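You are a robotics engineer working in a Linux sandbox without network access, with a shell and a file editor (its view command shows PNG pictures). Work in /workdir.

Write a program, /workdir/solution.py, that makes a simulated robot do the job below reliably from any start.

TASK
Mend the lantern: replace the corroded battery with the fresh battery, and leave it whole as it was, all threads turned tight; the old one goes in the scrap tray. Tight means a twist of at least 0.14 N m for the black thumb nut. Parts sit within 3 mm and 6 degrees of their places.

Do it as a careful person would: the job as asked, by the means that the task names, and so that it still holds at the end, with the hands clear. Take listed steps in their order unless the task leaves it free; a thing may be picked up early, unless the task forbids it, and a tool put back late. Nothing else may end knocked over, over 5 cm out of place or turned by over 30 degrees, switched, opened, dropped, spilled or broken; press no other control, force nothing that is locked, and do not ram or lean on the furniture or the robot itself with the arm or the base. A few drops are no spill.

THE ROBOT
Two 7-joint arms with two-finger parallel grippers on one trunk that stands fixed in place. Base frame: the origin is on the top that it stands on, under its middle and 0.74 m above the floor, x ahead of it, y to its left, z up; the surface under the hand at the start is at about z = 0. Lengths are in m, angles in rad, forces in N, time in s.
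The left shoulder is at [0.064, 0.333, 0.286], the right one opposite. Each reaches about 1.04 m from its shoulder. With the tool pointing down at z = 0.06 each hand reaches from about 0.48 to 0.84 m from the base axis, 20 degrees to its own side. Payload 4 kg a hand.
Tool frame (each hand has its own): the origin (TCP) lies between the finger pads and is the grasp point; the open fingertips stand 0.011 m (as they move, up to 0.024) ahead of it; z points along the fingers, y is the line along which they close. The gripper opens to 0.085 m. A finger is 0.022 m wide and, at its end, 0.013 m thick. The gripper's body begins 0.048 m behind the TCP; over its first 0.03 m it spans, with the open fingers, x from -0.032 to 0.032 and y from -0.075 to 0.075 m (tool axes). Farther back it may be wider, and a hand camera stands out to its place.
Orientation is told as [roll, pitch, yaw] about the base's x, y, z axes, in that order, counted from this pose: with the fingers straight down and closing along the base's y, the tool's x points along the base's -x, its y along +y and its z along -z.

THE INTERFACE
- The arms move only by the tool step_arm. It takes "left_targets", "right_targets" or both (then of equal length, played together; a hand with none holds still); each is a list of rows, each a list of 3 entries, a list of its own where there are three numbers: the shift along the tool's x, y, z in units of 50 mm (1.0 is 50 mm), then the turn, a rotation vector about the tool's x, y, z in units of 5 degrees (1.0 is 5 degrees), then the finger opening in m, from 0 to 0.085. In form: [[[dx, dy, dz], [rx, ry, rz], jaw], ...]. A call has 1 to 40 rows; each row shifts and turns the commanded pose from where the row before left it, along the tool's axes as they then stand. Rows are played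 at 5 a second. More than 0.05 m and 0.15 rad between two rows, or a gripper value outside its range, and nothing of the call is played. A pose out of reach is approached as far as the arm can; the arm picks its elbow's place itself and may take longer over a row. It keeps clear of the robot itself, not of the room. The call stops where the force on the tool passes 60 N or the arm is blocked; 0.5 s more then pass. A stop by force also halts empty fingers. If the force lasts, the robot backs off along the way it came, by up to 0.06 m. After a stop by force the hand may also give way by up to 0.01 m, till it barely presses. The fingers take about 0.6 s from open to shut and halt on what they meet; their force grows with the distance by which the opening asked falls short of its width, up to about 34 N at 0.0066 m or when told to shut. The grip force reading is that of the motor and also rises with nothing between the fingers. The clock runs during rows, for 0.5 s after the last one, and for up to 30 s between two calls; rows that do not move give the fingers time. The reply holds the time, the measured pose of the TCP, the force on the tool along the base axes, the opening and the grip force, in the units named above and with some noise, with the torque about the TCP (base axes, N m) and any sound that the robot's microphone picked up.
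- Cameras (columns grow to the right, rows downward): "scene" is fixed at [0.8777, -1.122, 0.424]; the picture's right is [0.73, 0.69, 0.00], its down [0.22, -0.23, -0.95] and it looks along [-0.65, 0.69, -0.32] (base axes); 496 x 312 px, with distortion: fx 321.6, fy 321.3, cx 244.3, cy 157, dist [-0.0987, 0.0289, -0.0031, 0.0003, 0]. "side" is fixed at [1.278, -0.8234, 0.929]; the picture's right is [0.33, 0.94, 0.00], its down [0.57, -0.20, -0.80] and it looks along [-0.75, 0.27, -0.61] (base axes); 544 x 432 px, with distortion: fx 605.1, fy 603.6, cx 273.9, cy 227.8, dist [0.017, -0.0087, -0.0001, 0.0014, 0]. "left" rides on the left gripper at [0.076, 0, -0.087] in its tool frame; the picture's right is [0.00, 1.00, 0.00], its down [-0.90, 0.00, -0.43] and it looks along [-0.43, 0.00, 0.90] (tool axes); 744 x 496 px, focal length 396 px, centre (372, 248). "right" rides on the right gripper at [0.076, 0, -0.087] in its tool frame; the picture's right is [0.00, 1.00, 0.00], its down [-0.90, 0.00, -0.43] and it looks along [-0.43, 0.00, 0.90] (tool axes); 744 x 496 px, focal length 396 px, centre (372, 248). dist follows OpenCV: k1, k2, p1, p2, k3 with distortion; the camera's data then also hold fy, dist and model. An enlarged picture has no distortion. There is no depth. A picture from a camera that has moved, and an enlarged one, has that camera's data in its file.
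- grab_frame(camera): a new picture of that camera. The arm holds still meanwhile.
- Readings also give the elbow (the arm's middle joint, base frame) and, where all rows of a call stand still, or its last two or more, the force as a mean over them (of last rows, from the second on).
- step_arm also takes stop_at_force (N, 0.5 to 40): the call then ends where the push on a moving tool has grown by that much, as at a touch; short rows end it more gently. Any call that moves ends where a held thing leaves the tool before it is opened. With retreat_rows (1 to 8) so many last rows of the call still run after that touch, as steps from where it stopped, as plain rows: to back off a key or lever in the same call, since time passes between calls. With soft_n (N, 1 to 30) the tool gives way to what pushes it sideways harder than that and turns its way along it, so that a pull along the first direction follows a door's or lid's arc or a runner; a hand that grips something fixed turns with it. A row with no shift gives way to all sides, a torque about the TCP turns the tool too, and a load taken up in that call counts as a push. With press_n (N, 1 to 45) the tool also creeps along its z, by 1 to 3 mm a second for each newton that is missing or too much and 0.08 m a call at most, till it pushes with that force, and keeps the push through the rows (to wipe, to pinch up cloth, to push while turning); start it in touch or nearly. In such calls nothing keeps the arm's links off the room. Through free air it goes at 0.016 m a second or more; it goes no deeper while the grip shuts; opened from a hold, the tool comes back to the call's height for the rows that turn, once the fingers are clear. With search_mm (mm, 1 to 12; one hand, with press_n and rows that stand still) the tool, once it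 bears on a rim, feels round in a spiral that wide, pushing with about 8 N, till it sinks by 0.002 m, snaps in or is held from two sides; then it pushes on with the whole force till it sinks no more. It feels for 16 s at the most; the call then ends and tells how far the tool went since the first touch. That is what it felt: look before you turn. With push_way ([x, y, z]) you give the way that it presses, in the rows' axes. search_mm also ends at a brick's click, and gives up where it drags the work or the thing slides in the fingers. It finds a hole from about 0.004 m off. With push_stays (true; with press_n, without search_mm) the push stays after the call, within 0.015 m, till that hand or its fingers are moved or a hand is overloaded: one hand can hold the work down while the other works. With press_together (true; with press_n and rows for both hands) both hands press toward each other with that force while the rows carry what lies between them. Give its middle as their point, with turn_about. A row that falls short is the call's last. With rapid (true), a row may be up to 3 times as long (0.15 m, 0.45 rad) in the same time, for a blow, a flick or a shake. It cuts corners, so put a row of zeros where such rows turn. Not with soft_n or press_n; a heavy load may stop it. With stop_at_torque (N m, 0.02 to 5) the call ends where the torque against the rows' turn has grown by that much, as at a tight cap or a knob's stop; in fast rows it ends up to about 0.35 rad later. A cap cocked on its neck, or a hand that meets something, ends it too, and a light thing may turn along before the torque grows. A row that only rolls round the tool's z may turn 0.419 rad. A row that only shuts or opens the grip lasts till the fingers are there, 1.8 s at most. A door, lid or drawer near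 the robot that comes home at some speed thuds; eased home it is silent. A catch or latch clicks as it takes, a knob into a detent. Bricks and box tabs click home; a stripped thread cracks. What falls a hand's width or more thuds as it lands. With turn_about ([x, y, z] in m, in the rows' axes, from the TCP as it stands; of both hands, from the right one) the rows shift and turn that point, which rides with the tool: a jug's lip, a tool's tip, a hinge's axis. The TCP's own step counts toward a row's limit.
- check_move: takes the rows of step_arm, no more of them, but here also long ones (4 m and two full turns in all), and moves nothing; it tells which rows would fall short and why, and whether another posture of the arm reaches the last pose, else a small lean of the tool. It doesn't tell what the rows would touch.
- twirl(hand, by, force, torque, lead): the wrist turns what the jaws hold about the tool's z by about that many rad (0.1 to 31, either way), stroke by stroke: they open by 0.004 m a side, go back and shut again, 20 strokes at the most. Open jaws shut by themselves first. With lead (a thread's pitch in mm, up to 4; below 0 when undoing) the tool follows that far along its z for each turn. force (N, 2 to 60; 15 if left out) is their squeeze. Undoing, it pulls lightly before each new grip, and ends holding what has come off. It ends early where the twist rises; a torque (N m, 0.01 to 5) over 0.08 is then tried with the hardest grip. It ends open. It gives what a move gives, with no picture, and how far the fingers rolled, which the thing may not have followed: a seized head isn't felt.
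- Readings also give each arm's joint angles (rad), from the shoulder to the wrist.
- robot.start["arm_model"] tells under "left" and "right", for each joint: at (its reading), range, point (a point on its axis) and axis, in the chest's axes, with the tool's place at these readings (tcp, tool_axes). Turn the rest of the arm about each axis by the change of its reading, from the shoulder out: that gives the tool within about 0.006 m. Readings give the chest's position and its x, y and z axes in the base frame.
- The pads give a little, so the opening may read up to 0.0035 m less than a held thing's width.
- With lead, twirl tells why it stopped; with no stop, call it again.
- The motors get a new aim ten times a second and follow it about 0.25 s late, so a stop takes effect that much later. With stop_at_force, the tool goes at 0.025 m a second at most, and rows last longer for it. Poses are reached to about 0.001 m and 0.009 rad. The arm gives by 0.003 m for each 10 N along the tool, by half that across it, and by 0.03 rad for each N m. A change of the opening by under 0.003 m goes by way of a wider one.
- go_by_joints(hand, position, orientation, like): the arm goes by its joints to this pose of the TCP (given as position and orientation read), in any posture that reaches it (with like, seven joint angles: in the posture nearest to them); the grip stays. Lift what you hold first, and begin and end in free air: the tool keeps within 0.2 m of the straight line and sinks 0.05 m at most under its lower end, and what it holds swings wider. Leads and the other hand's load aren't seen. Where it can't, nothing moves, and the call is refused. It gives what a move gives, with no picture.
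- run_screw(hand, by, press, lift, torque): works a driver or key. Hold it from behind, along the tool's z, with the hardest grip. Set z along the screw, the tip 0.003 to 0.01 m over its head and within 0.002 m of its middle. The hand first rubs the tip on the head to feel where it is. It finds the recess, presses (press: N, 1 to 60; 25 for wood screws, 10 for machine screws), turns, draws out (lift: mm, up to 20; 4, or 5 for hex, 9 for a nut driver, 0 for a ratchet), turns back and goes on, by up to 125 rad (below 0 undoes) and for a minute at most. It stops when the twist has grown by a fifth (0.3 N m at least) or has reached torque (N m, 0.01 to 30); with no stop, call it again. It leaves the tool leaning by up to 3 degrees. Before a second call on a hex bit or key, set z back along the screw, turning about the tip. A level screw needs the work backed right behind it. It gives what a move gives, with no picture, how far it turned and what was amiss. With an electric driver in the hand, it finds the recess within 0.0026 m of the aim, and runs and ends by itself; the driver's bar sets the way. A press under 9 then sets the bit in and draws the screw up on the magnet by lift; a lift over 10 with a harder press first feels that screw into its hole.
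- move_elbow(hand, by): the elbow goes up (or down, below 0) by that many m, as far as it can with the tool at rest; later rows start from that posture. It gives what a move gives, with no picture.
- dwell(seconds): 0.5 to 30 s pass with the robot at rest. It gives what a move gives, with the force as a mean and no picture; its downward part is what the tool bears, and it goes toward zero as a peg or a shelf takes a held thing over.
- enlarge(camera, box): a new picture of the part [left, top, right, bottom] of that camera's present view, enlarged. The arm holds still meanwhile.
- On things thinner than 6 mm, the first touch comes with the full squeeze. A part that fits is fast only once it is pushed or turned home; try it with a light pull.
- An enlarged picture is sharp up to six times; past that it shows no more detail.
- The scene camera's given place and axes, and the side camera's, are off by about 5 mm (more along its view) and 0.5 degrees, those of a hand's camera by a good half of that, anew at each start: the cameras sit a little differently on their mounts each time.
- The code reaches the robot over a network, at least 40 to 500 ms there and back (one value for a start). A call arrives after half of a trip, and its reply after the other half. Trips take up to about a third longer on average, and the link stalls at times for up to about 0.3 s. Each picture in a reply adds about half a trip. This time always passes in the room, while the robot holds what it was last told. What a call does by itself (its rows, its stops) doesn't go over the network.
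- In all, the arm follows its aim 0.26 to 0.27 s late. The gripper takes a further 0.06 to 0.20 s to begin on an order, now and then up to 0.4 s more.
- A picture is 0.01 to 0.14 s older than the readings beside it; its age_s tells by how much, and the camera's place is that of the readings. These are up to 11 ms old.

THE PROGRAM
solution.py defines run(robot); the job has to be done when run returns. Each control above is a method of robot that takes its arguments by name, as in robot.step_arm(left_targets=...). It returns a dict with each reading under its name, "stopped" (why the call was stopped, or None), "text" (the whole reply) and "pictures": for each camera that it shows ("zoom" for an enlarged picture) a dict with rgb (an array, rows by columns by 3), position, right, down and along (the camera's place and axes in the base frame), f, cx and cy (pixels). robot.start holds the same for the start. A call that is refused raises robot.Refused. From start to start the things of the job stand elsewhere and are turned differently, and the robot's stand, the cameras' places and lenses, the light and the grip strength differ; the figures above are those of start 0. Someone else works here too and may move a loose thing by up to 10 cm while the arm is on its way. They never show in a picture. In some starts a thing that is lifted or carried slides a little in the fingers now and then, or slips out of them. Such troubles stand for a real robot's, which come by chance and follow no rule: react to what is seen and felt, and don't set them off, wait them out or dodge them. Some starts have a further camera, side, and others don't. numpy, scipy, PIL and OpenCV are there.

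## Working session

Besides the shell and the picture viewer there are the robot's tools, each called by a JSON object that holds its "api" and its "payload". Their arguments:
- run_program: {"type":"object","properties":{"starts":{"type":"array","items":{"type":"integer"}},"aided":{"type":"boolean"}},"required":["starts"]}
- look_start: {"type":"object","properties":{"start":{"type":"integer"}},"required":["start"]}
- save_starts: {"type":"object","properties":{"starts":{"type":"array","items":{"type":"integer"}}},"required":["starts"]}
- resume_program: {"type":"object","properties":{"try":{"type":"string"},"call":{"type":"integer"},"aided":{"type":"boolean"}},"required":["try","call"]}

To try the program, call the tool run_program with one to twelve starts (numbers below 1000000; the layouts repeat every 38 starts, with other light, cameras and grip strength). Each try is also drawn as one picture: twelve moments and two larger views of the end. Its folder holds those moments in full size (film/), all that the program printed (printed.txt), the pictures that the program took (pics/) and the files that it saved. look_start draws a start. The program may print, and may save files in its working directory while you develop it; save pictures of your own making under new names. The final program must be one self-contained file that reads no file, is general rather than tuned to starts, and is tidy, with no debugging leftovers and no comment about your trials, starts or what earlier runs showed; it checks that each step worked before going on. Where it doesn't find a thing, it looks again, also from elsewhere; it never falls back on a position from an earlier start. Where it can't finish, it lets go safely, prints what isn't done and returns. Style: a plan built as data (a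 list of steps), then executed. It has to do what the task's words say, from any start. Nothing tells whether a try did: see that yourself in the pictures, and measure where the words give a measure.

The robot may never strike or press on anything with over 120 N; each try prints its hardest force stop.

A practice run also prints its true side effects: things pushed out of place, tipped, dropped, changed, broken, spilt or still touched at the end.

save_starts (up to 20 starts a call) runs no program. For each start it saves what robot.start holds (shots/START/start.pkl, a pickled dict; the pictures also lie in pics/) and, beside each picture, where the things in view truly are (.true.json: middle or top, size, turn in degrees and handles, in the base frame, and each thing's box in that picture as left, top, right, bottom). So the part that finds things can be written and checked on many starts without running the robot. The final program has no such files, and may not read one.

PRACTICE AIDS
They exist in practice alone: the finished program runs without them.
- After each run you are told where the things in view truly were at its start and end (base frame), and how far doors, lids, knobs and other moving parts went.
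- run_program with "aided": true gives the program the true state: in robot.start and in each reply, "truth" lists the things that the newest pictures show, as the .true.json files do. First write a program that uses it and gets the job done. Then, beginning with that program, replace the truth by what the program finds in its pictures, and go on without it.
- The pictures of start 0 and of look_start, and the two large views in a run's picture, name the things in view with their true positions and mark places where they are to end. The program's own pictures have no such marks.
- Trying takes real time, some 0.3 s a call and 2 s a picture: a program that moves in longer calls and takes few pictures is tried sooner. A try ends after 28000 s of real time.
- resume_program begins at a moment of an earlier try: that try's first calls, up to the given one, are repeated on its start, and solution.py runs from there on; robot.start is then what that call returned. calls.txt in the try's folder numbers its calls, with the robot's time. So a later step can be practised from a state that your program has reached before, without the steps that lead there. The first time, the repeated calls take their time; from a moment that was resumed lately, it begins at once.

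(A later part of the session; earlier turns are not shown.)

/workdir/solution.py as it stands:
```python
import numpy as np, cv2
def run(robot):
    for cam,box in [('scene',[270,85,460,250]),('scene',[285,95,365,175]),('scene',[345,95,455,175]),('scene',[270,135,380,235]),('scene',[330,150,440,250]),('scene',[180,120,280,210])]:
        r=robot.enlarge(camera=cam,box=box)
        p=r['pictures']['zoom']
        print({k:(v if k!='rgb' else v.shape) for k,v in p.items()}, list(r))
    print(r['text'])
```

{"api": "run_program", "payload": {"starts": [17]}}

```text
start 17: the program ran to its end; ended at 2 s after 6 calls; force stops 0; side effects: none; picture: runs/004_start17/film.png
truly, at the start (base frame, m): red lantern body middle [0.264, -0.267, 0.08], turned -1.0 degrees; fresh battery middle [0.143, -0.431, 0.024], turned -157.0 degrees; white lamp deck middle [0.264, -0.267, 0.101], turned -1.0 degrees; clear lantern globe middle [0.264, -0.267, 0.107], turned -1.0 degrees; red lantern hood middle [0.264, -0.267, 0.159], turned -1.0 degrees; black thumb nut middle [0.2, -0.266, 0.161], turned -1.0 degrees; black thumb nut middle [0.328, -0.268, 0.161], turned -1.0 degrees; scrap top [0.435, -0.503, 0.004], turned -125.0 degrees; scrap tray middle [0.435, -0.503, 0.016], turned -125.0 degrees; leaflet middle [0.585, -0.225, 0.133], turned -32.0 degrees
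truly, at the end (base frame, m): red lantern body middle [0.264, -0.267, 0.08], turned -1.0 degrees; fresh battery middle [0.143, -0.431, 0.024], turned -157.0 degrees; white lamp deck middle [0.264, -0.267, 0.101], turned -1.0 degrees; clear lantern globe middle [0.264, -0.267, 0.107], turned -1.0 degrees; red lantern hood middle [0.264, -0.267, 0.159], turned -1.0 degrees; black thumb nut middle [0.2, -0.266, 0.161], turned -1.0 degrees; black thumb nut middle [0.328, -0.268, 0.161], turned -1.0 degrees; scrap top [0.435, -0.503, 0.004], turned -125.0 degrees; scrap tray middle [0.435, -0.503, 0.016], turned -125.0 degrees; leaflet middle [0.585, -0.225, 0.133], turned -32.0 degrees
{'position': array([ 0.7171, -1.1029,  0.3495]), 'right': array([0.8993, 0.4374, 0.    ]), 'down': array([ 0.1075, -0.221 , -0.9693]), 'along': array([-0.424 ,  0.8717, -0.2458]), 'f': 659.3, 'cx': 20.6, 'cy': 134.5, 'age_s': 0.04, 'rgb': (312, 496, 3)} ['stopped', 'text', '1.82 times; it has an f, cx and cy of its own', 'pictures']
{'position': array([ 0.7171, -1.1029,  0.3495]), 'right': array([0.8993, 0.4374, 0.    ]), 'down': array([ 0.1075, -0.221 , -0.9693]), 'along': array([-0.424 ,  0.8717, -0.2458]), 'f': 1396.4, 'cx': -65.4, 'cy': 240.9, 'age_s': 0.019, 'rgb': (312, 496, 3)} ['stopped', 'text', '3.84 times; it has an f, cx and cy of its own', 'pictures']
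{'position': array([ 0.7171, -1.1029,  0.3495]), 'right': array([0.8993, 0.4374, 0.    ]), 'down': array([ 0.1075, -0.221 , -0.9693]), 'along': array([-0.424 ,  0.8717, -0.2458]), 'f': 1367.3, 'cx': -353.0, 'cy': 239.8, 'age_s': 0.041, 'rgb': (312, 496, 3)} ['stopped', 'text', '3.76 times; it has an f, cx and cy of its own', 'pictures']
{'position': array([ 0.7171, -1.1029,  0.3495]), 'right': array([0.8993, 0.4374, 0.    ]), 'down': array([ 0.1075, -0.221 , -0.9693]), 'along': array([-0.424 ,  0.8717, -0.2458]), 'f': 1109.6, 'cx': -2.7, 'cy': 67.6, 'age_s': 0.02, 'rgb': (312, 496, 3)} ['stopped', 'text', '3.06 times; it has an f, cx and cy of its own', 'pictures']
{'position': array([ 0.7171, -1.1029,  0.3495]), 'right': array([0.8993, 0.4374, 0.    ]), 'down': array([ 0.1075, -0.221 , -0.9693]), 'along': array([-0.424 ,  0.8717, -0.2458]), 'f': 1089.3, 'cx': -185.4, 'cy': 20.9, 'age_s': 0.045, 'rgb': (312, 496, 3)} ['stopped', 'text', '3.00 times; it has an f, cx and cy of its own', 'pictures']
{'position': array([ 0.7171, -1.1029,  0.3495]), 'right': array([0.8993, 0.4374, 0.    ]), 'down': array([ 0.1075, -0.221 , -0.9693]), 'along': array([-0.424 ,  0.8717, -0.2458]), 'f': 1248.9, 'cx': 297.6, 'cy': 127.7, 'age_s': 0.027, 'rgb': (312, 496, 3)} ['stopped', 'text', '3.44 times; it has an f, cx and cy of its own', 'pictures']
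3.44 times; it has an f, cx and cy of its own
```

```bash
cd /workdir; ls -R runs/004_start17; cat runs/004_start17/calls.txt; cat > tile.py <<'E'
import sys,cv2,numpy as np
# tile.py out cols width files...
out,cols,w=sys.argv[1],int(sys.argv[2]),int(sys.argv[3])
ims=[]
for f in sys.argv[4:]:
    im=cv2.imread(f); h=int(w*2/3)
    s=min(w/im.shape[1],h/im.shape[0])
    im=cv2.resize(im,None,fx=s,fy=s,interpolation=cv2.INTER_AREA if s<1 else cv2.INTER_CUBIC)
    c=np.zeros((h,w,3),np.uint8); c[:im.shape[0],:im.shape[1]]=im[:h,:w]
    cv2.putText(c,f.split('/')[-1][:-4],(5,18),0,0.55,(0,255,255),1); ims.append(c)
while len(ims)%cols: ims.append(np.zeros_like(ims[0]))
cv2.imwrite(out,np.vstack([np.hstack(ims[i:i+cols]) for i in range(0,len(ims),cols)]))
E
python3 tile.py pics/t.png 2 900 runs/004_start17/pics/*zoom*.png
```

```text
runs/004_start17:
calls.txt
film
film.png
pics
printed.txt
solution.py

runs/004_start17/film:
00_0s.png
01_0s.png
02_0s.png
03_0s.png
04_0s.png
05_0s.png
06_2s.png
07_2s.png
08_2s.png
09_2s.png
10_2s.png
11_2s.png

runs/004_start17/pics:
000_left.json
000_left.png
000_right.json
000_right.png
000_scene.json
000_scene.png
000_side.json
000_side.png
001_zoom.json
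001_zoom.png
002_zoom.json
002_zoom.png
003_zoom.json
003_zoom.png
004_zoom.json
004_zoom.png
005_zoom.json
005_zoom.png
006_zoom.json
006_zoom.png
1 0.2 s enlarge
2 0.5 s enlarge
3 0.9 s enlarge
4 1.3 s enlarge
5 1.7 s enlarge
6 2.0 s enlarge
```

View /workdir/pics/t.png

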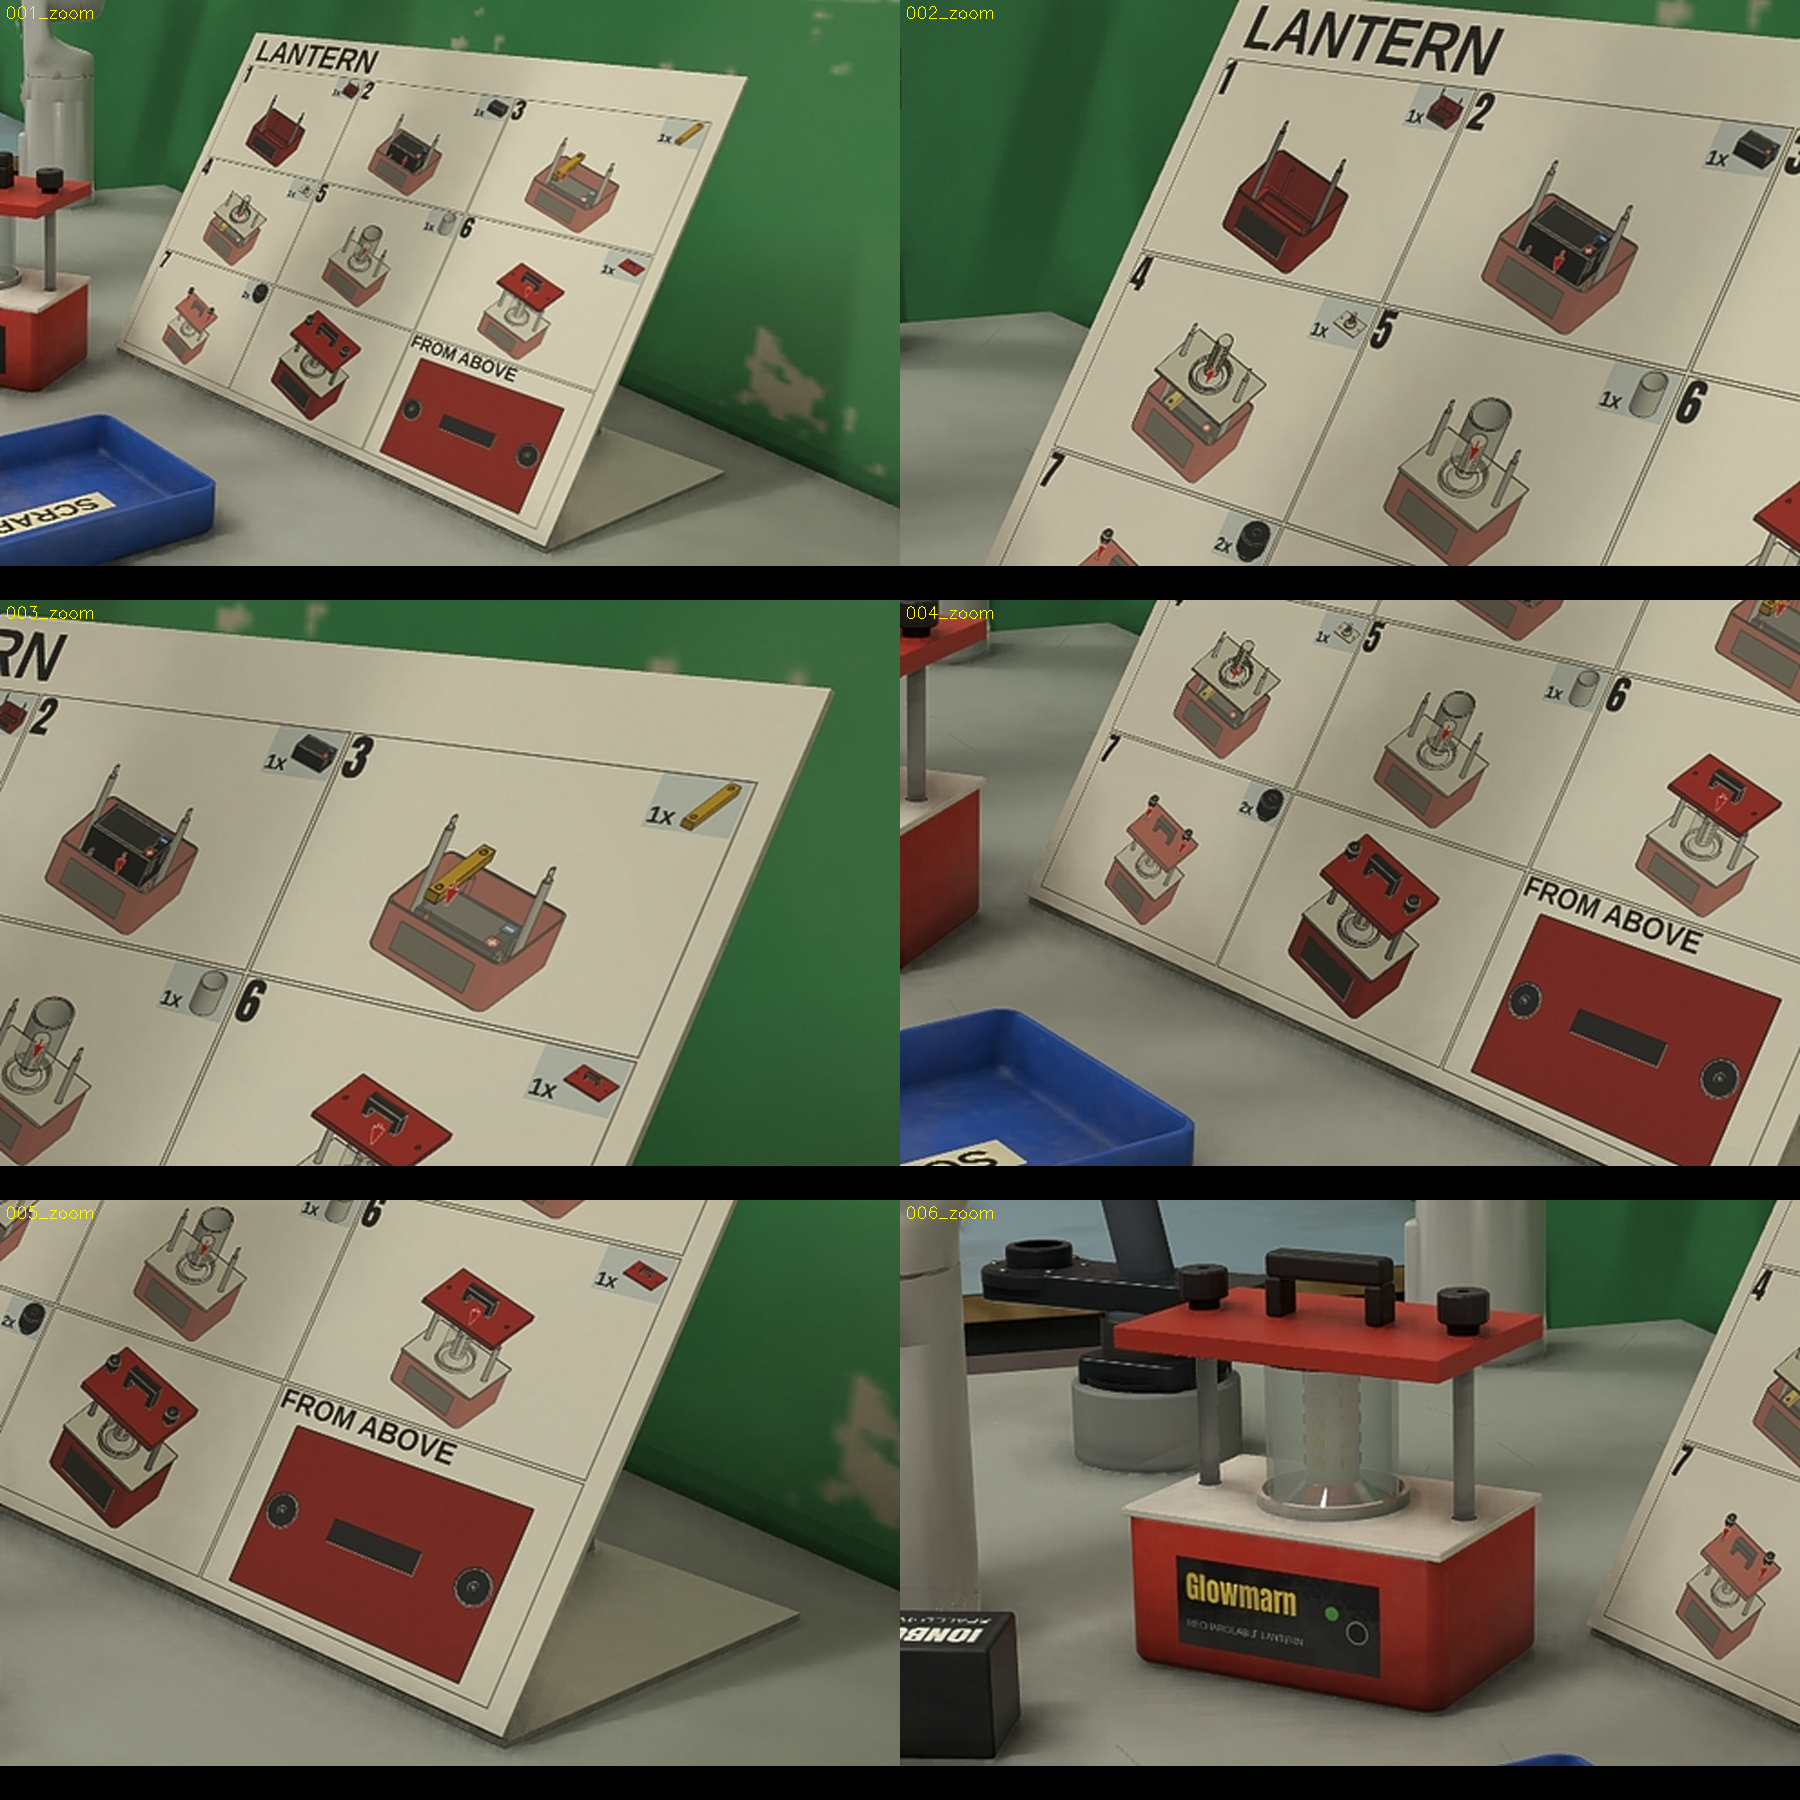

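```bash
mkdir -p /workdir/dev; cd /workdir; cat > dev/xlib.py <<'E'
import numpy as np, cv2, time, pickle
from scipy.spatial.transform import Rotation as Rot
R0=np.diag([-1.,1,-1])
def Rz(a): return Rot.from_euler('z',a).as_matrix()
def down(yaw): return Rz(yaw)@R0
class X:
    def __init__(s,robot):
        s.r=robot; s.last=dict(robot.start); s.jaw={h:s.last[h+'_grip_width'] for h in('left','right')}
        s.jaw={h:min(v,0.085) for h,v in s.jaw.items()}; s.log=[]
    def upd(s,r):
        s.last.update({k:v for k,v in r.items()}); return r
    def pose(s,h):
        return np.array(s.last[h+'_position']),Rot.from_euler('xyz',s.last[h+'_orientation']).as_matrix()@R0
    def yaw(s,h): return s.last[h+'_orientation'][2]
    def rows(s,p,R,p1,R1,jaw,step=0.04,ang=0.14,rv=None):
        if rv is None: rv=Rot.from_matrix(R.T@R1).as_rotvec()
        n=max(1,int(np.ceil(np.linalg.norm(p1-p)/step)),int(np.ceil(np.linalg.norm(rv)/ang)))
        out=[];d=(p1-p)/n;dR=Rot.from_rotvec(rv/n).as_matrix()
        for i in range(n):
            out.append([(R.T@d/0.05).tolist(),(np.degrees(rv/n)/5).tolist(),float(jaw)]);R=R@dR
        return out
    def move(s,h,p1=None,yaw=None,R1=None,jaw=None,step=0.04,rv=None,hold=0,**k):
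        p,R=s.pose(h)
        if jaw is not None: s.jaw[h]=jaw
        if p1 is None: p1=p
        if R1 is None: R1=R if yaw is None else down(yaw)
        rows=s.rows(p,R,np.array(p1,float),R1,s.jaw[h],step,rv=rv)+[[[0,0,0],[0,0,0],s.jaw[h]]]*hold
        for i in range(0,len(rows),40):
            r=s.upd(s.r.step_arm(**{h+'_targets':rows[i:i+40]},**k))
            if r['stopped']: break
        s.show(h,r,np.round(np.array(r[h+'_position'])-p1,4)); return r
    def show(s,h,r,*a):
        print('t%.1f'%r['time'],r[h+'_position'],r[h+'_orientation'],'F',r[h+'_contact_force'],'T',r[h+'_wrist_torque'],'w',r[h+'_grip_width'],r[h+'_finger_force'],r['stopped'] or '',*a)
    def grip(s,h,jaw):
        s.jaw[h]=jaw
        r=s.upd(s.r.step_arm(**{h+'_targets':[[[0,0,0],[0,0,0],jaw]]*3})); s.show(h,r,'grip'); return r
    def snap(s,h,tag=''):
        r=s.r.grab_frame(camera=h); s.upd(r); p=r['pictures'][h]
        s.log.append(dict(tag=tag,cam=h,pic=p,state={k:v for k,v in s.last.items() if k not in('pictures','text')}))
        pickle.dump(s.log[-1],open('snap_%s.pkl'%tag,'wb'))
        return r
    def view(s,h,target,dist,yaw):
        R=down(yaw); cam=np.array(target)-dist*R@np.array([-0.431,0,0.9025])
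        return s.move(h,cam-R@np.array([0.076,0,-0.087]),yaw)
def thing(r,name): return [t for t in r['truth'] if t['name']==name]
E
cat > dev/x1.py <<'E'
def run(robot):
    x=X(robot); h='right'
    t0=time.time()
    r=x.move(h,[0.35,-0.45,0.32],0.0); print(time.time()-t0,list(r),list(r.get('pictures',{}))); print(r['text'])
    for i in range(3):
        r=x.upd(robot.step_arm(right_targets=[[[0,0,0],[0,0,0],0.085]])); x.show(h,r)
    L=np.array([0.278,-0.412,0.152])
    for i,yaw in enumerate([0,-0.49,-1.2,-2.06]):
        x.view(h,L,0.25,yaw); t0=time.time(); r=x.snap(h,'a%d'%i); print(time.time()-t0,r['pictures'][h]['position'],x.last['right_joint angles'])
    print(r['text'])
    p,R=x.pose(h)
    t0=time.time();r=robot.check_move(right_targets=[[list(R.T@(np.array([0.15,-0.35,0.2])-p)/0.05),[0,0,0],0.085],[[0,0,3],[0,0,0],0.085]]); print(time.time()-t0,r)
    r=robot.check_move(right_targets=[[[0,0,0],[0,0,18],0.085]]*8); print(r)
    r=robot.check_move(right_targets=[[[0,0,0],[0,0,-18],0.085]]*8); print(r)
    r=robot.check_move(right_targets=[[[0,0,1],[0,0,0],0.085]]); print(r)
    p,R=x.pose('left')
    r=robot.check_move(left_targets=[[list(R.T@(np.array([0.15,-0.2,0.3])-p)/0.05),[0,0,0],0.085],[[0,0,5],[0,0,0],0.085]]); print(r)
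E
cat dev/xlib.py dev/x1.py > solution.py
```

```text
(no output)
```

{"api": "run_program", "payload": {"starts": [0], "aided": true}}

```text
start 0: the program ran to its end; ended at 14 s after 17 calls; force stops 0; side effects: none; picture: runs/005_start0/film.png
truly, at the start (base frame, m): red lantern body middle [0.278, -0.412, 0.08], turned -118.0 degrees; fresh battery middle [0.553, -0.535, 0.024], turned 24.0 degrees; white lamp deck middle [0.278, -0.412, 0.101], turned -118.0 degrees; clear lantern globe middle [0.278, -0.412, 0.107], turned -118.0 degrees; red lantern hood middle [0.278, -0.412, 0.159], turned -118.0 degrees; black thumb nut middle [0.308, -0.356, 0.161], turned -118.0 degrees; black thumb nut middle [0.248, -0.468, 0.161], turned -118.0 degrees; scrap top [0.467, -0.662, 0.004], turned -46.0 degrees; leaflet middle [0.443, -0.074, 0.133], turned -29.0 degrees; scrap tray middle [0.467, -0.662, 0.016], turned -46.0 degrees
truly, at the end (base frame, m): red lantern body middle [0.278, -0.412, 0.08], turned -118.0 degrees; fresh battery middle [0.553, -0.535, 0.024], turned 24.0 degrees; white lamp deck middle [0.278, -0.412, 0.101], turned -118.0 degrees; clear lantern globe middle [0.278, -0.412, 0.107], turned -118.0 degrees; red lantern hood middle [0.278, -0.412, 0.159], turned -118.0 degrees; black thumb nut middle [0.308, -0.356, 0.161], turned -118.0 degrees; black thumb nut middle [0.248, -0.468, 0.161], turned -118.0 degrees; scrap top [0.467, -0.662, 0.004], turned -46.0 degrees; leaflet middle [0.443, -0.074, 0.133], turned -29.0 degrees; scrap tray middle [0.467, -0.662, 0.016], turned -46.0 degrees
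0, 'foot_top_z': [0.152, 0.17]}, {'name': 'black thumb nut', 'centre': [0.248, -0.468, 0.161], 'size': [0.022, 0.022, 0.018], 'yaw': -118.0, 'tilt': 0, 'foot_top_z': [0.152, 0.17]}, {'name': 'scrap', 'top': [0.467, -0.662, 0.004], 'size': [0.164, 0.124], 'yaw': -46.0}, {'name': 'leaflet', 'centre': [0.443, -0.074, 0.133], 'size': [0.42, 0.193, 0.265], 'yaw': -29.0, 'tilt': 0, 'foot_top_z': [0.0, 0.265]}, {'name': 'scrap tray', 'centre': [0.467, -0.662, 0.016], 'size': [0.17, 0.13, 0.032], 'yaw': -46.0, 'tilt': 0, 'foot_top_z': [0.0, 0.032]}], 'pictures': {}}
{'stopped': None, 'text': 'left hand would fall short: row 1, 2 (row 1: the arm would meet the other arm; short by 0.266 m and 0.0 rad; no clear posture reaches the last pose from here; it does with the tool turned by [-0.262, 0.0, 0.0] rad about the base axes)', 'left hand would fall short': 'row 1, 2 (row 1: the arm would meet the other arm; short by 0.266 m and 0.0 rad; no clear posture reaches the last pose from here; it does with the tool turned by [-0.262, 0.0, 0.0] rad about the base axes)', 'truth': [{'name': 'red lantern body', 'centre': [0.278, -0.412, 0.08], 'size': [0.156, 0.1, 0.159], 'yaw': -118.0, 'tilt': 0, 'foot_top_z': [0.0, 0.159]}, {'name': 'fresh battery', 'centre': [0.553, -0.535, 0.024], 'size': [0.105, 0.047, 0.047], 'yaw': 24.0, 'tilt': 0, 'foot_top_z': [0.0, 0.047]}, {'name': 'white lamp deck', 'centre': [0.278, -0.412, 0.101], 'size': [0.156, 0.1, 0.066], 'yaw': -118.0, 'tilt': 0, 'foot_top_z': [0.068, 0.134]}, {'name': 'clear lantern globe', 'centre': [0.278, -0.412, 0.107], 'size': [0.058, 0.058, 0.07], 'yaw': -118.0, 'tilt': 0, 'foot_top_z': [0.072, 0.142]}, {'name': 'red lantern hood', 'centre': [0.278, -0.412, 0.159], 'size': [0.156, 0.1, 0.044], 'yaw': -118.0, 'tilt': 0, 'foot_top_z':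 [0.137, 0.181]}, {'name': 'black thumb nut', 'centre': [0.308, -0.356, 0.161], 'size': [0.022, 0.022, 0.018], 'yaw': -118.0, 'tilt': 0, 'foot_top_z': [0.152, 0.17]}, {'name': 'black thumb nut', 'centre': [0.248, -0.468, 0.161], 'size': [0.022, 0.022, 0.018], 'yaw': -118.0, 'tilt': 0, 'foot_top_z': [0.152, 0.17]}, {'name': 'scrap', 'top': [0.467, -0.662, 0.004], 'size': [0.164, 0.124], 'yaw': -46.0}, {'name': 'leaflet', 'centre': [0.443, -0.074, 0.133], 'size': [0.42, 0.193, 0.265], 'yaw': -29.0, 'tilt': 0, 'foot_top_z': [0.0, 0.265]}, {'name': 'scrap tray', 'centre': [0.467, -0.662, 0.016], 'size': [0.17, 0.13, 0.032], 'yaw': -46.0, 'tilt': 0, 'foot_top_z': [0.0, 0.032]}], 'pictures': {}}
```

```bash
cd /workdir; sed "s/'truth': \[.*\], //" runs/005_start0/printed.txt | cut -c1-600; cat runs/005_start0/calls.txt | tr '\n' ';'; ls runs/005_start0 runs/005_start0/pics | tr '\n' ' '; python3 tile.py pics/t.png 2 744 runs/005_start0/pics/00[1-9]*right.png
```

```text
t1.7 [0.3505, -0.4499, 0.3177] [-0.003, -0.004, 0.0] F [0.5, 0.9, 0.7] T [0.02, 0.02, -0.02] w 0.0853 0.1  [ 0.0005  0.0001 -0.0023]
0.9569025039672852 ['stopped', 'text', 'time', 'left_position', 'left_orientation', 'left_contact_force', 'left_wrist_torque', 'left_grip_width', 'left_finger_force', 'left_joint angles', 'left_elbow', 'right_position', 'right_orientation', 'right_contact_force', 'right_wrist_torque', 'right_grip_width', 'right_finger_force', 'right_joint angles', 'right_elbow', "right joints allow a turn about the tool's z of", 'chest position', 'chest axes', 'truth', 'pictures'] []
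time: 1.7
left_position: [0.3717, -0.0585, 0.3502]
left_orientation: [-0.002, 0.0, 0.0]
left_contact_force: [0.1, 0.0, -0.9]
left_wrist_torque: [0.01, 0.02, 0.0]
left_grip_width: 0.0851
left_finger_force: 0.1
left_joint angles: [0.894, 0.452, 0.003, 1.134, -0.002, 1.555, 2.251]
left_elbow: [0.1793, 0.194, 0.665]
right_position: [0.3505, -0.4499, 0.3177]
right_orientation: [-0.003, -0.004, 0.0]
right_contact_force: [0.5, 0.9, 0.7]
right_wrist_torque: [0.02, 0.02, -0.02]
right_grip_width: 0.0853
right_finger_force: 0.1
right_joint angles: [-0.016, 0.012, 0.386, 1.815, -0.003, 1.312, -2.738]
right_elbow: [0.0658, -0.3356, 0.7056]
right joints allow a turn about the tool's z of: [0.175, -5.76]
chest position: [0.0, 0.0002, 0.2858]
chest axes: [[1.0, 0.0, 0.0], [0.0, 1.0, 0.0], [0.0, 0.0, 1.0]]
t2.6 [0.3505, -0.4507, 0.3174] [0.0, 0.0, 0.0] F [-0.8, -0.7, 0.2] T [-0.01, -0.02, -0.02] w 0.0853 0.1 
t3.7 [0.3505, -0.4507, 0.3174] [0.0, 0.0, 0.0] F [-0.9, -0.3, -1.1] T [0.03, 0.02, 0.01] w 0.0853 0.0 
t4.6 [0.3505, -0.4507, 0.3174] [0.0, 0.0, 0.0] F [0.1, -0.7, -0.4] T [0.0, 0.01, 0.0] w 0.0853 0.0 
t6.1 [0.2473, -0.4108, 0.2931] [-0.002, -0.002, 0.0] F [1.0, -0.2, -0.2] T [-0.02, 0.01, 0.02] w 0.0853 0.0  [0.001  0.0012 0.0025]
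1.6528561115264893 [ 0.1707 -0.4116  0.3802] [-0.012, -0.257, 0.297, 2.11, 0.079, 1.274, -2.864]
t8.4 [0.249, -0.3978, 0.2907] [-0.001, 0.001, -0.492] F [-0.5, 0.4, -0.8] T [0.03, 0.0, 0.01] w 0.0853 0.1  [-0.001  -0.0007  0.0001]
1.362130880355835 [ 0.1816 -0.3622  0.3779] [-0.984, -0.262, -0.461, 2.101, -0.119, 1.279, -3.063]
t10.8 [0.2666, -0.3817, 0.2902] [-0.004, -0.004, -1.199] F [1.4, -0.3, 0.1] T [0.01, -0.01, 0.01] w 0.0853 0.0  [ 0.0001  0.0007 -0.0004]
1.3427128791809082 [ 0.2386 -0.3107  0.377 ] [-2.018, -0.693, -0.876, 2.072, -0.51, 1.555, -3.063]
t12.4 [0.2728, -0.3821, 0.2904] [-0.002, 0.002, -1.407] F [-0.5, 0.2, 0.1] T [0.02, 0.03, 0.0] w 0.0853 0.1  [-0.0201  0.0019 -0.0002]
1.3886728286743164 [ 0.2598 -0.3073  0.3771] [-2.204, -0.834, -0.836, 2.061, -0.586, 1.695, -3.063]
taken
0.3944976329803467 {'stopped': None, 'text': "right hand would fall short: row 1, 2 (row 1: the arm would meet the robot's body; short by 0.053 m and 0.0 rad; no clear posture reaches the last pose from here)", 'right hand would fall short': "row 1, 2 (row 1: the arm would meet the robot's body; short by 0.053 m and 0.0 rad; no clear posture reaches the last pose from here)", 'pictures': {}}
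{'stopped': None, 'text': 'right hand would fall short: row 1, 2, 5, 6 (row 1: the arm would meet the other arm; short by 0.0 m and 1.571 rad; another posture of the arm reaches the last pose)', 'right hand would fall short': 'row 1, 2, 5, 6 (row 1: the arm would meet the other arm; short by 0.0 m and 1.571 rad; another posture of the arm reaches the last pose)', 'pictures': {}}
{'stopped': None, 'text': 'right hand would fall short: row 6, 7, 8 (row 6: joint 6, 7 at its end (1 is at the shoulder); short by 0.0 m and 0.297 rad; another posture of the arm reaches the last pose)', 'right hand would fall short': 'row 6, 7, 8 (row 6: joint 6, 7 at its end (1 is at the shoulder); short by 0.0 m and 0.297 rad; another posture of the arm reaches the last pose)', 'pictures': {}}
{'stopped': None, 'text': 'right hand would fall short: row 1 (row 1: the arm would meet the other arm; short by 0.039 m and 0.0 rad; another posture of the arm reaches the last pose)', 'right hand would fall short': 'row 1 (row 1: the arm would meet the other arm; short by 0.039 m and 0.0 rad; another posture of the arm reaches the last pose)', 'pictures': {}}
{'stopped': None, 'text': 'left hand would fall short: row 1, 2 (row 1: the arm would meet the other arm; short by 0.266 m and 0.0 rad; no clear posture reaches the last pose from here; it does with the tool turned by [-0.262, 0.0, 0.0] rad about the base axes)', 'left hand would fall short': 'row 1, 2 (row 1: the arm would meet the other arm; short by 0.266 m and 0.0 rad; no clear posture reaches the last pose from here; it does with the tool turned by [-0.262, 0.0, 0.0] rad about the base axes)', 'pictures': {}}
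1 1.7 s step_arm;2 2.6 s step_arm;3 3.7 s step_arm;4 4.6 s step_arm;5 6.1 s step_arm;6 6.3 s grab_frame;7 8.4 s step_arm;8 8.6 s grab_frame;9 10.8 s step_arm;10 10.9 s grab_frame;11 12.4 s step_arm;12 12.6 s grab_frame;13 12.9 s check_move;14 13.1 s check_move;15 13.4 s check_move;16 13.6 s check_move;17 13.8 s check_move;runs/005_start0: calls.txt film film.png pics printed.txt snap_a0.pkl snap_a1.pkl snap_a2.pkl snap_a3.pkl solution.py  runs/005_start0/pics: 000_left.json 000_left.png 000_right.json 000_right.png 000_scene.json 000_scene.png 000_side.json 000_side.png 007_right.json 007_right.png 009_right.json 009_right.png 011_right.json 011_right.png 014_right.json 014_right.png 
```

View /workdir/pics/t.png

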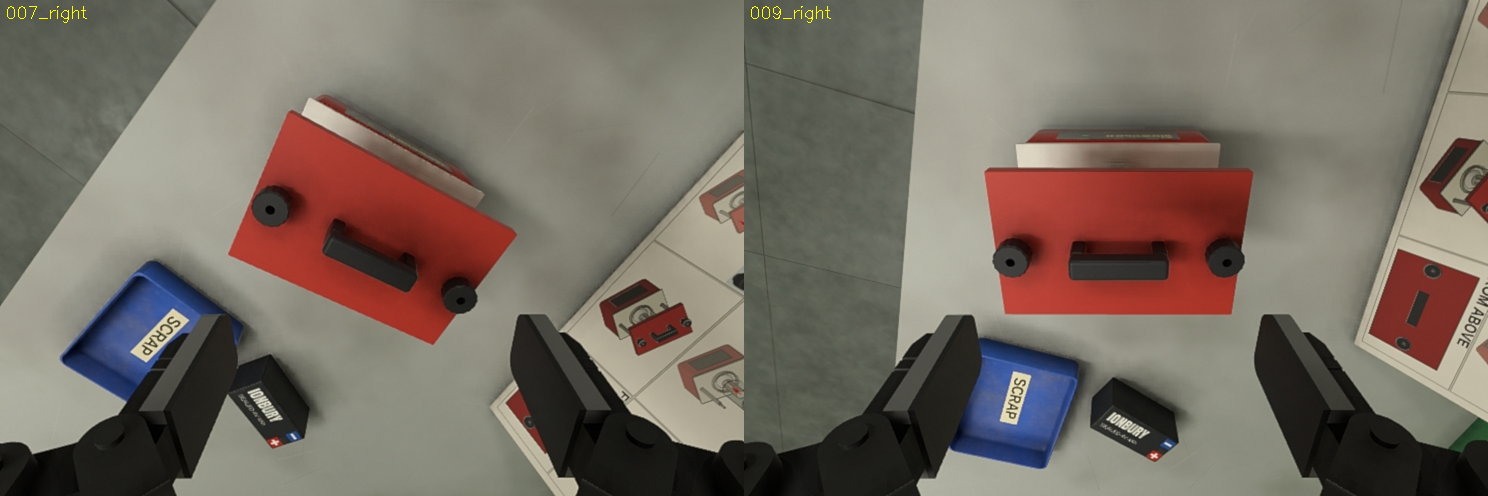

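```bash
cd /workdir; cat > dev/xlib.py <<'E'
import numpy as np, cv2, time, pickle
from scipy.spatial.transform import Rotation as Rot
R0=np.diag([-1.,1,-1])
def Rz(a): return Rot.from_euler('z',a).as_matrix()
def down(yaw): return Rz(yaw)@R0
class X:
    def __init__(s,robot):
        s.r=robot; s.last=dict(robot.start)
        if 'right_position' not in s.last: s.last.update(robot.dwell(seconds=0.5))
        s.jaw={h:min(s.last[h+'_grip_width'],0.085) for h in('left','right')}
        s.cmd={h:s.pose(h) for h in s.jaw}
    def upd(s,r):
        s.last.update({k:v for k,v in r.items()}); return r
    def pose(s,h):
        return np.array(s.last[h+'_position']),Rot.from_euler('xyz',s.last[h+'_orientation']).as_matrix()@R0
    def sync(s,h): s.cmd[h]=s.pose(h)
    def yaw(s,h):
        R=s.cmd[h][1]@R0; return np.arctan2(R[1,0],R[0,0])
    def rows(s,p,R,p1,R1,jaw,step=0.04,ang=0.14,rv=None):
        if rv is None: rv=Rot.from_matrix(R.T@R1).as_rotvec()
        n=max(1,int(np.ceil(np.linalg.norm(p1-p)/step)),int(np.ceil(np.linalg.norm(rv)/ang)))
        out=[];d=(p1-p)/n;dR=Rot.from_rotvec(rv/n).as_matrix()
        for i in range(n):
            out.append([(R.T@d/0.05).tolist(),(np.degrees(rv/n)/5).tolist(),float(jaw)]);R=R@dR
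        return out
    def move(s,h,p1=None,yaw=None,R1=None,jaw=None,step=0.04,rv=None,hold=0,dz=None,z=None,tag='',**k):
        p,R=s.cmd[h]
        if jaw is not None: s.jaw[h]=jaw
        if p1 is None: p1=p.copy()
        p1=np.array(p1,float)
        if dz is not None: p1[2]+=dz
        if z is not None: p1[2]=z
        if R1 is None: R1=R if yaw is None else down(yaw)
        rows=s.rows(p,R,p1,R1,s.jaw[h],step,rv=rv)+[[[0,0,0],[0,0,0],s.jaw[h]]]*hold
        for i in range(0,len(rows),40):
            r=s.upd(s.r.step_arm(**{h+'_targets':rows[i:i+40]},**k))
            if r['stopped']: break
        s.cmd[h]=(p1,R1)
        if r['stopped'] or 'press_n' in k or 'soft_n' in k: s.sync(h)
        s.show(h,r,'err',np.round((np.array(r[h+'_position'])-p1)*1000,1),tag); return r
    def extra(s,r):
        return [l for l in r['text'].split('\n') if not l.startswith(('time','left_','right_','chest','right joints allow','left joints allow'))]
    def show(s,h,r,*a):
        print('t%.1f'%r['time'],r[h+'_position'],r[h+'_orientation'],'F',r[h+'_contact_force'],'T',r[h+'_wrist_torque'],'w',r[h+'_grip_width'],r[h+'_finger_force'],*a,*s.extra(r))
    def grip(s,h,jaw):
        s.jaw[h]=jaw
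        r=s.upd(s.r.step_arm(**{h+'_targets':[[[0,0,0],[0,0,0],jaw]]*3})); s.show(h,r,'grip'); return r
    def snap(s,h,tag='',box=None):
        if box is None: r=s.r.grab_frame(camera=h); p=r['pictures'][h]
        else: r=s.r.enlarge(camera=h,box=box); p=r['pictures']['zoom']
        if 'truth' in r: s.last['truth']=r['truth']
        pickle.dump(dict(tag=tag,cam=h,pic=p,state={k:v for k,v in s.last.items() if k not in('pictures','text')}),open('snap_%s.pkl'%tag,'wb'))
        cv2.imwrite('s_%s.png'%tag,p['rgb'][...,::-1])
        return r
    def view(s,h,target,dist,yaw):
        R=down(yaw); cam=np.array(target)-dist*R@np.array([-0.431,0,0.9025])
        return s.move(h,cam-R@np.array([0.076,0,-0.087]),yaw,hold=1)
    def truth(s,*names):
        for t in s.last.get('truth',[]):
            if not names or any(n in t['name'] for n in names): print('   TRUE',t['name'],t.get('centre',t.get('top')),t['size'],t['yaw'],t.get('tilt'),t.get('foot_top_z'),{k:v for k,v in t.items() if k not in('name','centre','top','size','yaw','tilt','foot_top_z')} or '')
def thing(r,name): return [t for t in r['truth'] if t['name']==name]
E
cat > dev/x2.py <<'E'
def run(robot):
    x=X(robot); h='right'
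    x.move('left',[0.35,0.3,0.42])
    x.move(h,[0.35,-0.5,0.35],1.5,hold=2)
    x.move(h,[0.35,-0.5,0.35],2.65,hold=2)
    L=np.array([0.278,-0.412,0.152]); a=np.radians(-118); ex=np.array([np.cos(a),np.sin(a),0]); ey=np.array([-np.sin(a),np.cos(a),0])
    yaw=a+np.pi/2+np.pi
    for i,y in enumerate([yaw,yaw-0.8,yaw-1.57]):
        x.view(h,L,0.22,y); x.snap(h,'b%d'%i); print(x.last['right_joint angles'])
    N=L+0.064*ex
    y=yaw-1.57
    x.move(h,[N[0],N[1],0.22],y,jaw=0.04,hold=2)
    x.move(h,z=0.19,hold=2); x.snap(h,'n0')
    x.move(h,z=0.176,hold=2,stop_at_force=5); x.snap(h,'n1')
    x.grip(h,0.0); x.snap(h,'n2'); x.snap('side','s0',[240,170,360,280])
    for i in range(3):
        t0=time.time()
        r=x.upd(robot.twirl(hand=h,by=-12,force=20,lead=-1.0)); x.show(h,r,time.time()-t0)
        x.snap(h,'t%d'%i); x.truth('nut','body')
        if r[h+'_finger_force']>5: break
E
cat dev/xlib.py dev/x2.py > solution.py; echo 'print()' >/dev/null
```

```text
(no output)
```

{"api": "run_program", "payload": {"starts": [0], "aided": true}}

```text
start 0: the program ran to its end; ended at 223 s after 23 calls; force stops 0; side effects: none; picture: runs/006_start0/film.png
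truly, at the start (base frame, m): red lantern body middle [0.278, -0.412, 0.08], turned -118.0 degrees; fresh battery middle [0.553, -0.535, 0.024], turned 24.0 degrees; white lamp deck middle [0.278, -0.412, 0.101], turned -118.0 degrees; clear lantern globe middle [0.278, -0.412, 0.107], turned -118.0 degrees; red lantern hood middle [0.278, -0.412, 0.159], turned -118.0 degrees; black thumb nut middle [0.308, -0.356, 0.161], turned -118.0 degrees; black thumb nut middle [0.248, -0.468, 0.161], turned -118.0 degrees; scrap top [0.467, -0.662, 0.004], turned -46.0 degrees; leaflet middle [0.443, -0.074, 0.133], turned -29.0 degrees; scrap tray middle [0.467, -0.662, 0.016], turned -46.0 degrees
truly, at the end (base frame, m): red lantern body middle [0.278, -0.412, 0.08], turned -118.0 degrees; fresh battery middle [0.553, -0.535, 0.024], turned 24.0 degrees; white lamp deck middle [0.278, -0.412, 0.101], turned -118.0 degrees; clear lantern globe middle [0.278, -0.412, 0.107], turned -118.0 degrees; red lantern hood middle [0.278, -0.412, 0.159], turned -118.0 degrees; black thumb nut middle [0.308, -0.356, 0.161], turned -118.0 degrees; black thumb nut middle [0.248, -0.469, 0.166], turned 142.0 degrees; scrap top [0.467, -0.662, 0.004], turned -46.0 degrees; scrap tray middle [0.467, -0.662, 0.016], turned -46.0 degrees; leaflet middle [0.443, -0.074, 0.133], turned -29.0 degrees
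t18.2 [0.2486, -0.4692, 0.2204] [0.0, 0.002, 1.084] F [-0.6, 0.5, -0.1] T [0.0, -0.01, 0.04] w 0.0409 0.0 err [ 0.6 -0.7  0.4]  the left forearm leant on something, up to 11 N hardest press of base, trunk or arm so far: 51 N stops so far: 1
t19.5 [0.2482, -0.4681, 0.1905] [0.0, 0.002, 1.084] F [0.9, 0.3, -0.2] T [-0.03, -0.01, 0.0] w 0.0409 0.1 err [0.2 0.4 0.5]  the left forearm leant on something, up to 10 N hardest press of base, trunk or arm so far: 51 N stops so far: 1
t21.5 [0.2485, -0.4683, 0.1759] [0.0, 0.002, 1.084] F [0.9, 0.2, -0.3] T [-0.03, -0.01, 0.0] w 0.0409 0.1 err [ 0.5  0.2 -0.1]  the left forearm leant on something, up to 10 N hardest press of base, trunk or arm so far: 51 N stops so far: 1
t23.7 [0.2483, -0.4683, 0.1764] [0.0, 0.0, 1.084] F [-2.0, 0.6, 1.4] T [0.05, 0.02, 0.01] w 0.0218 34.1 grip the left forearm leant on something, up to 10 N hardest press of base, trunk or arm so far: 51 N stops so far: 1
t81.6 [0.2484, -0.4685, 0.1777] [-0.005, -0.003, -2.632] F [-0.1, 0.7, 0.4] T [-0.01, -0.02, -0.01] w 0.0322 0.1 65.22740197181702 the left forearm leant on something, up to 10 N hardest press of base, trunk or arm so far: 51 N stops so far: 1 fingers rolled: -12.008 strokes: 5
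   TRUE red lantern body [0.278, -0.412, 0.08] [0.156, 0.1, 0.159] -118.0 0 [0.0, 0.159] 
   TRUE black thumb nut [0.308, -0.356, 0.161] [0.022, 0.022, 0.018] -118.0 0 [0.152, 0.17] 
   TRUE black thumb nut [0.248, -0.469, 0.163] [0.022, 0.022, 0.018] -151.0 0 [0.154, 0.172] 
t148.8 [0.2486, -0.4681, 0.1806] [0.0, -0.017, 3.079] F [0.4, 0.8, -0.1] T [-0.02, 0.0, 0.0] w 0.0322 0.1 90.70722079277039 hardest press of base, trunk or arm so far: 51 N stops so far: 1 fingers rolled: -12.008 strokes: 6
   TRUE red lantern body [0.279, -0.412, 0.08] [0.156, 0.1, 0.159] -118.0 0 [0.0, 0.159] 
   TRUE black thumb nut [0.309, -0.355, 0.161] [0.022, 0.022, 0.018] -118.0 0 [0.152, 0.17] 
   TRUE black thumb nut [0.248, -0.468, 0.164] [0.022, 0.022, 0.018] 175.0 0 [0.155, 0.173] 
t222.7 [0.2475, -0.4682, 0.182] [0.01, -0.012, 2.511] F [-0.7, 0.0, -0.4] T [0.01, 0.0, -0.02] w 0.0328 0.1 93.87851643562317 hardest press of base, trunk or arm so far: 51 N stops so far: 1 fingers rolled: -12.008 strokes: 6
   TRUE red lantern body [0.278, -0.412, 0.08] [0.156, 0.1, 0.159] -118.0 0 [0.0, 0.159] 
   TRUE black thumb nut [0.308, -0.356, 0.161] [0.022, 0.022, 0.018] -118.0 0 [0.152, 0.17] 
   TRUE black thumb nut [0.248, -0.469, 0.166] [0.022, 0.022, 0.018] 142.0 0 [0.157, 0.175]
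```

```bash
cd /workdir; head -14 runs/006_start0/printed.txt | cut -c1-400; cd runs/006_start0; python3 ../../tile.py ../../pics/t.png 3 620 s_b0.png s_b1.png s_b2.png s_n0.png s_n2.png s_s0.png s_t0.png s_t2.png film/03*.png
```

```text
t2.7 [0.3475, 0.2264, 0.4045] [-0.007, 0.005, -0.065] F [-0.7, 0.1, 1.3] T [0.01, 0.02, 0.02] w 0.0851 0.1 err [ -2.5 -73.6 -15.5]  the left forearm leant on something, up to 54 N hardest press of base, trunk or arm so far: 51 N stops so far: 1 stopped in row 10 (left hand): the arm was blocked (forearm on something outside); the commanded pose is now the measured one
t6.1 [0.3505, -0.4991, 0.3501] [-0.003, -0.002, 1.501] F [-0.3, -0.5, -0.5] T [0.0, -0.02, 0.03] w 0.0853 0.0 err [0.5 0.9 0.1]  the left forearm leant on something, up to 12 N hardest press of base, trunk or arm so far: 51 N stops so far: 1
t9.0 [0.35, -0.5006, 0.3495] [-0.001, 0.0, 2.649] F [0.2, -0.1, 0.1] T [-0.01, 0.01, -0.01] w 0.0853 0.0 err [ 0.  -0.6 -0.5]  the left forearm leant on something, up to 11 N hardest press of base, trunk or arm so far: 51 N stops so far: 1
t10.8 [0.2947, -0.4237, 0.2628] [-0.001, 0.002, 2.651] F [-0.6, -0.4, 0.1] T [-0.02, 0.01, 0.0] w 0.0853 0.1 err [ 0.1 -2.9 -0.8]  the left forearm leant on something, up to 11 N hardest press of base, trunk or arm so far: 51 N stops so far: 1
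[-0.243, -0.082, 0.133, 2.089, 0.01, 1.133, -0.12]
t13.3 [0.2841, -0.4312, 0.2632] [-0.002, 0.002, 1.854] F [0.1, -0.3, 0.1] T [0.02, -0.02, 0.01] w 0.0853 0.1 err [ 0.9 -1.1 -0.4]  the left forearm leant on something, up to 11 N hardest press of base, trunk or arm so far: 51 N stops so far: 1
[-0.316, -0.099, 0.103, 2.103, 0.012, 1.134, -0.874]
t15.8 [0.2693, -0.4287, 0.2628] [0.0, -0.004, 1.082] F [-0.4, -0.2, 0.4] T [0.0, 0.02, -0.02] w 0.0853 0.2 err [ 0.1 -0.1 -0.8]  the left forearm leant on something, up to 11 N hardest press of base, trunk or arm so far: 51 N stops so far: 1
[-0.393, -0.131, 0.049, 2.131, 0.003, 1.141, -1.62]
t18.2 [0.2486, -0.4692, 0.2204] [0.0, 0.002, 1.084] F [-0.6, 0.5, -0.1] T [0.0, -0.01, 0.04] w 0.0409 0.0 err [ 0.6 -0.7  0.4]  the left forearm leant on something, up to 11 N hardest press of base, trunk or arm so far: 51 N stops so far: 1
t19.5 [0.2482, -0.4681, 0.1905] [0.0, 0.002, 1.084] F [0.9, 0.3, -0.2] T [-0.03, -0.01, 0.0] w 0.0409 0.1 err [0.2 0.4 0.5]  the left forearm leant on something, up to 10 N hardest press of base, trunk or arm so far: 51 N stops so far: 1
t21.5 [0.2485, -0.4683, 0.1759] [0.0, 0.002, 1.084] F [0.9, 0.2, -0.3] T [-0.03, -0.01, 0.0] w 0.0409 0.1 err [ 0.5  0.2 -0.1]  the left forearm leant on something, up to 10 N hardest press of base, trunk or arm so far: 51 N stops so far: 1
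t23.7 [0.2483, -0.4683, 0.1764] [0.0, 0.0, 1.084] F [-2.0, 0.6, 1.4] T [0.05, 0.02, 0.01] w 0.0218 34.1 grip the left forearm leant on something, up to 10 N hardest press of base, trunk or arm so far: 51 N stops so far: 1
t81.6 [0.2484, -0.4685, 0.1777] [-0.005, -0.003, -2.632] F [-0.1, 0.7, 0.4] T [-0.01, -0.02, -0.01] w 0.0322 0.1 65.22740197181702 the left forearm leant on something, up to 10 N hardest press of base, trunk or arm so far: 51 N stops so far: 1 fingers rolled: -12.008 strokes: 5
```

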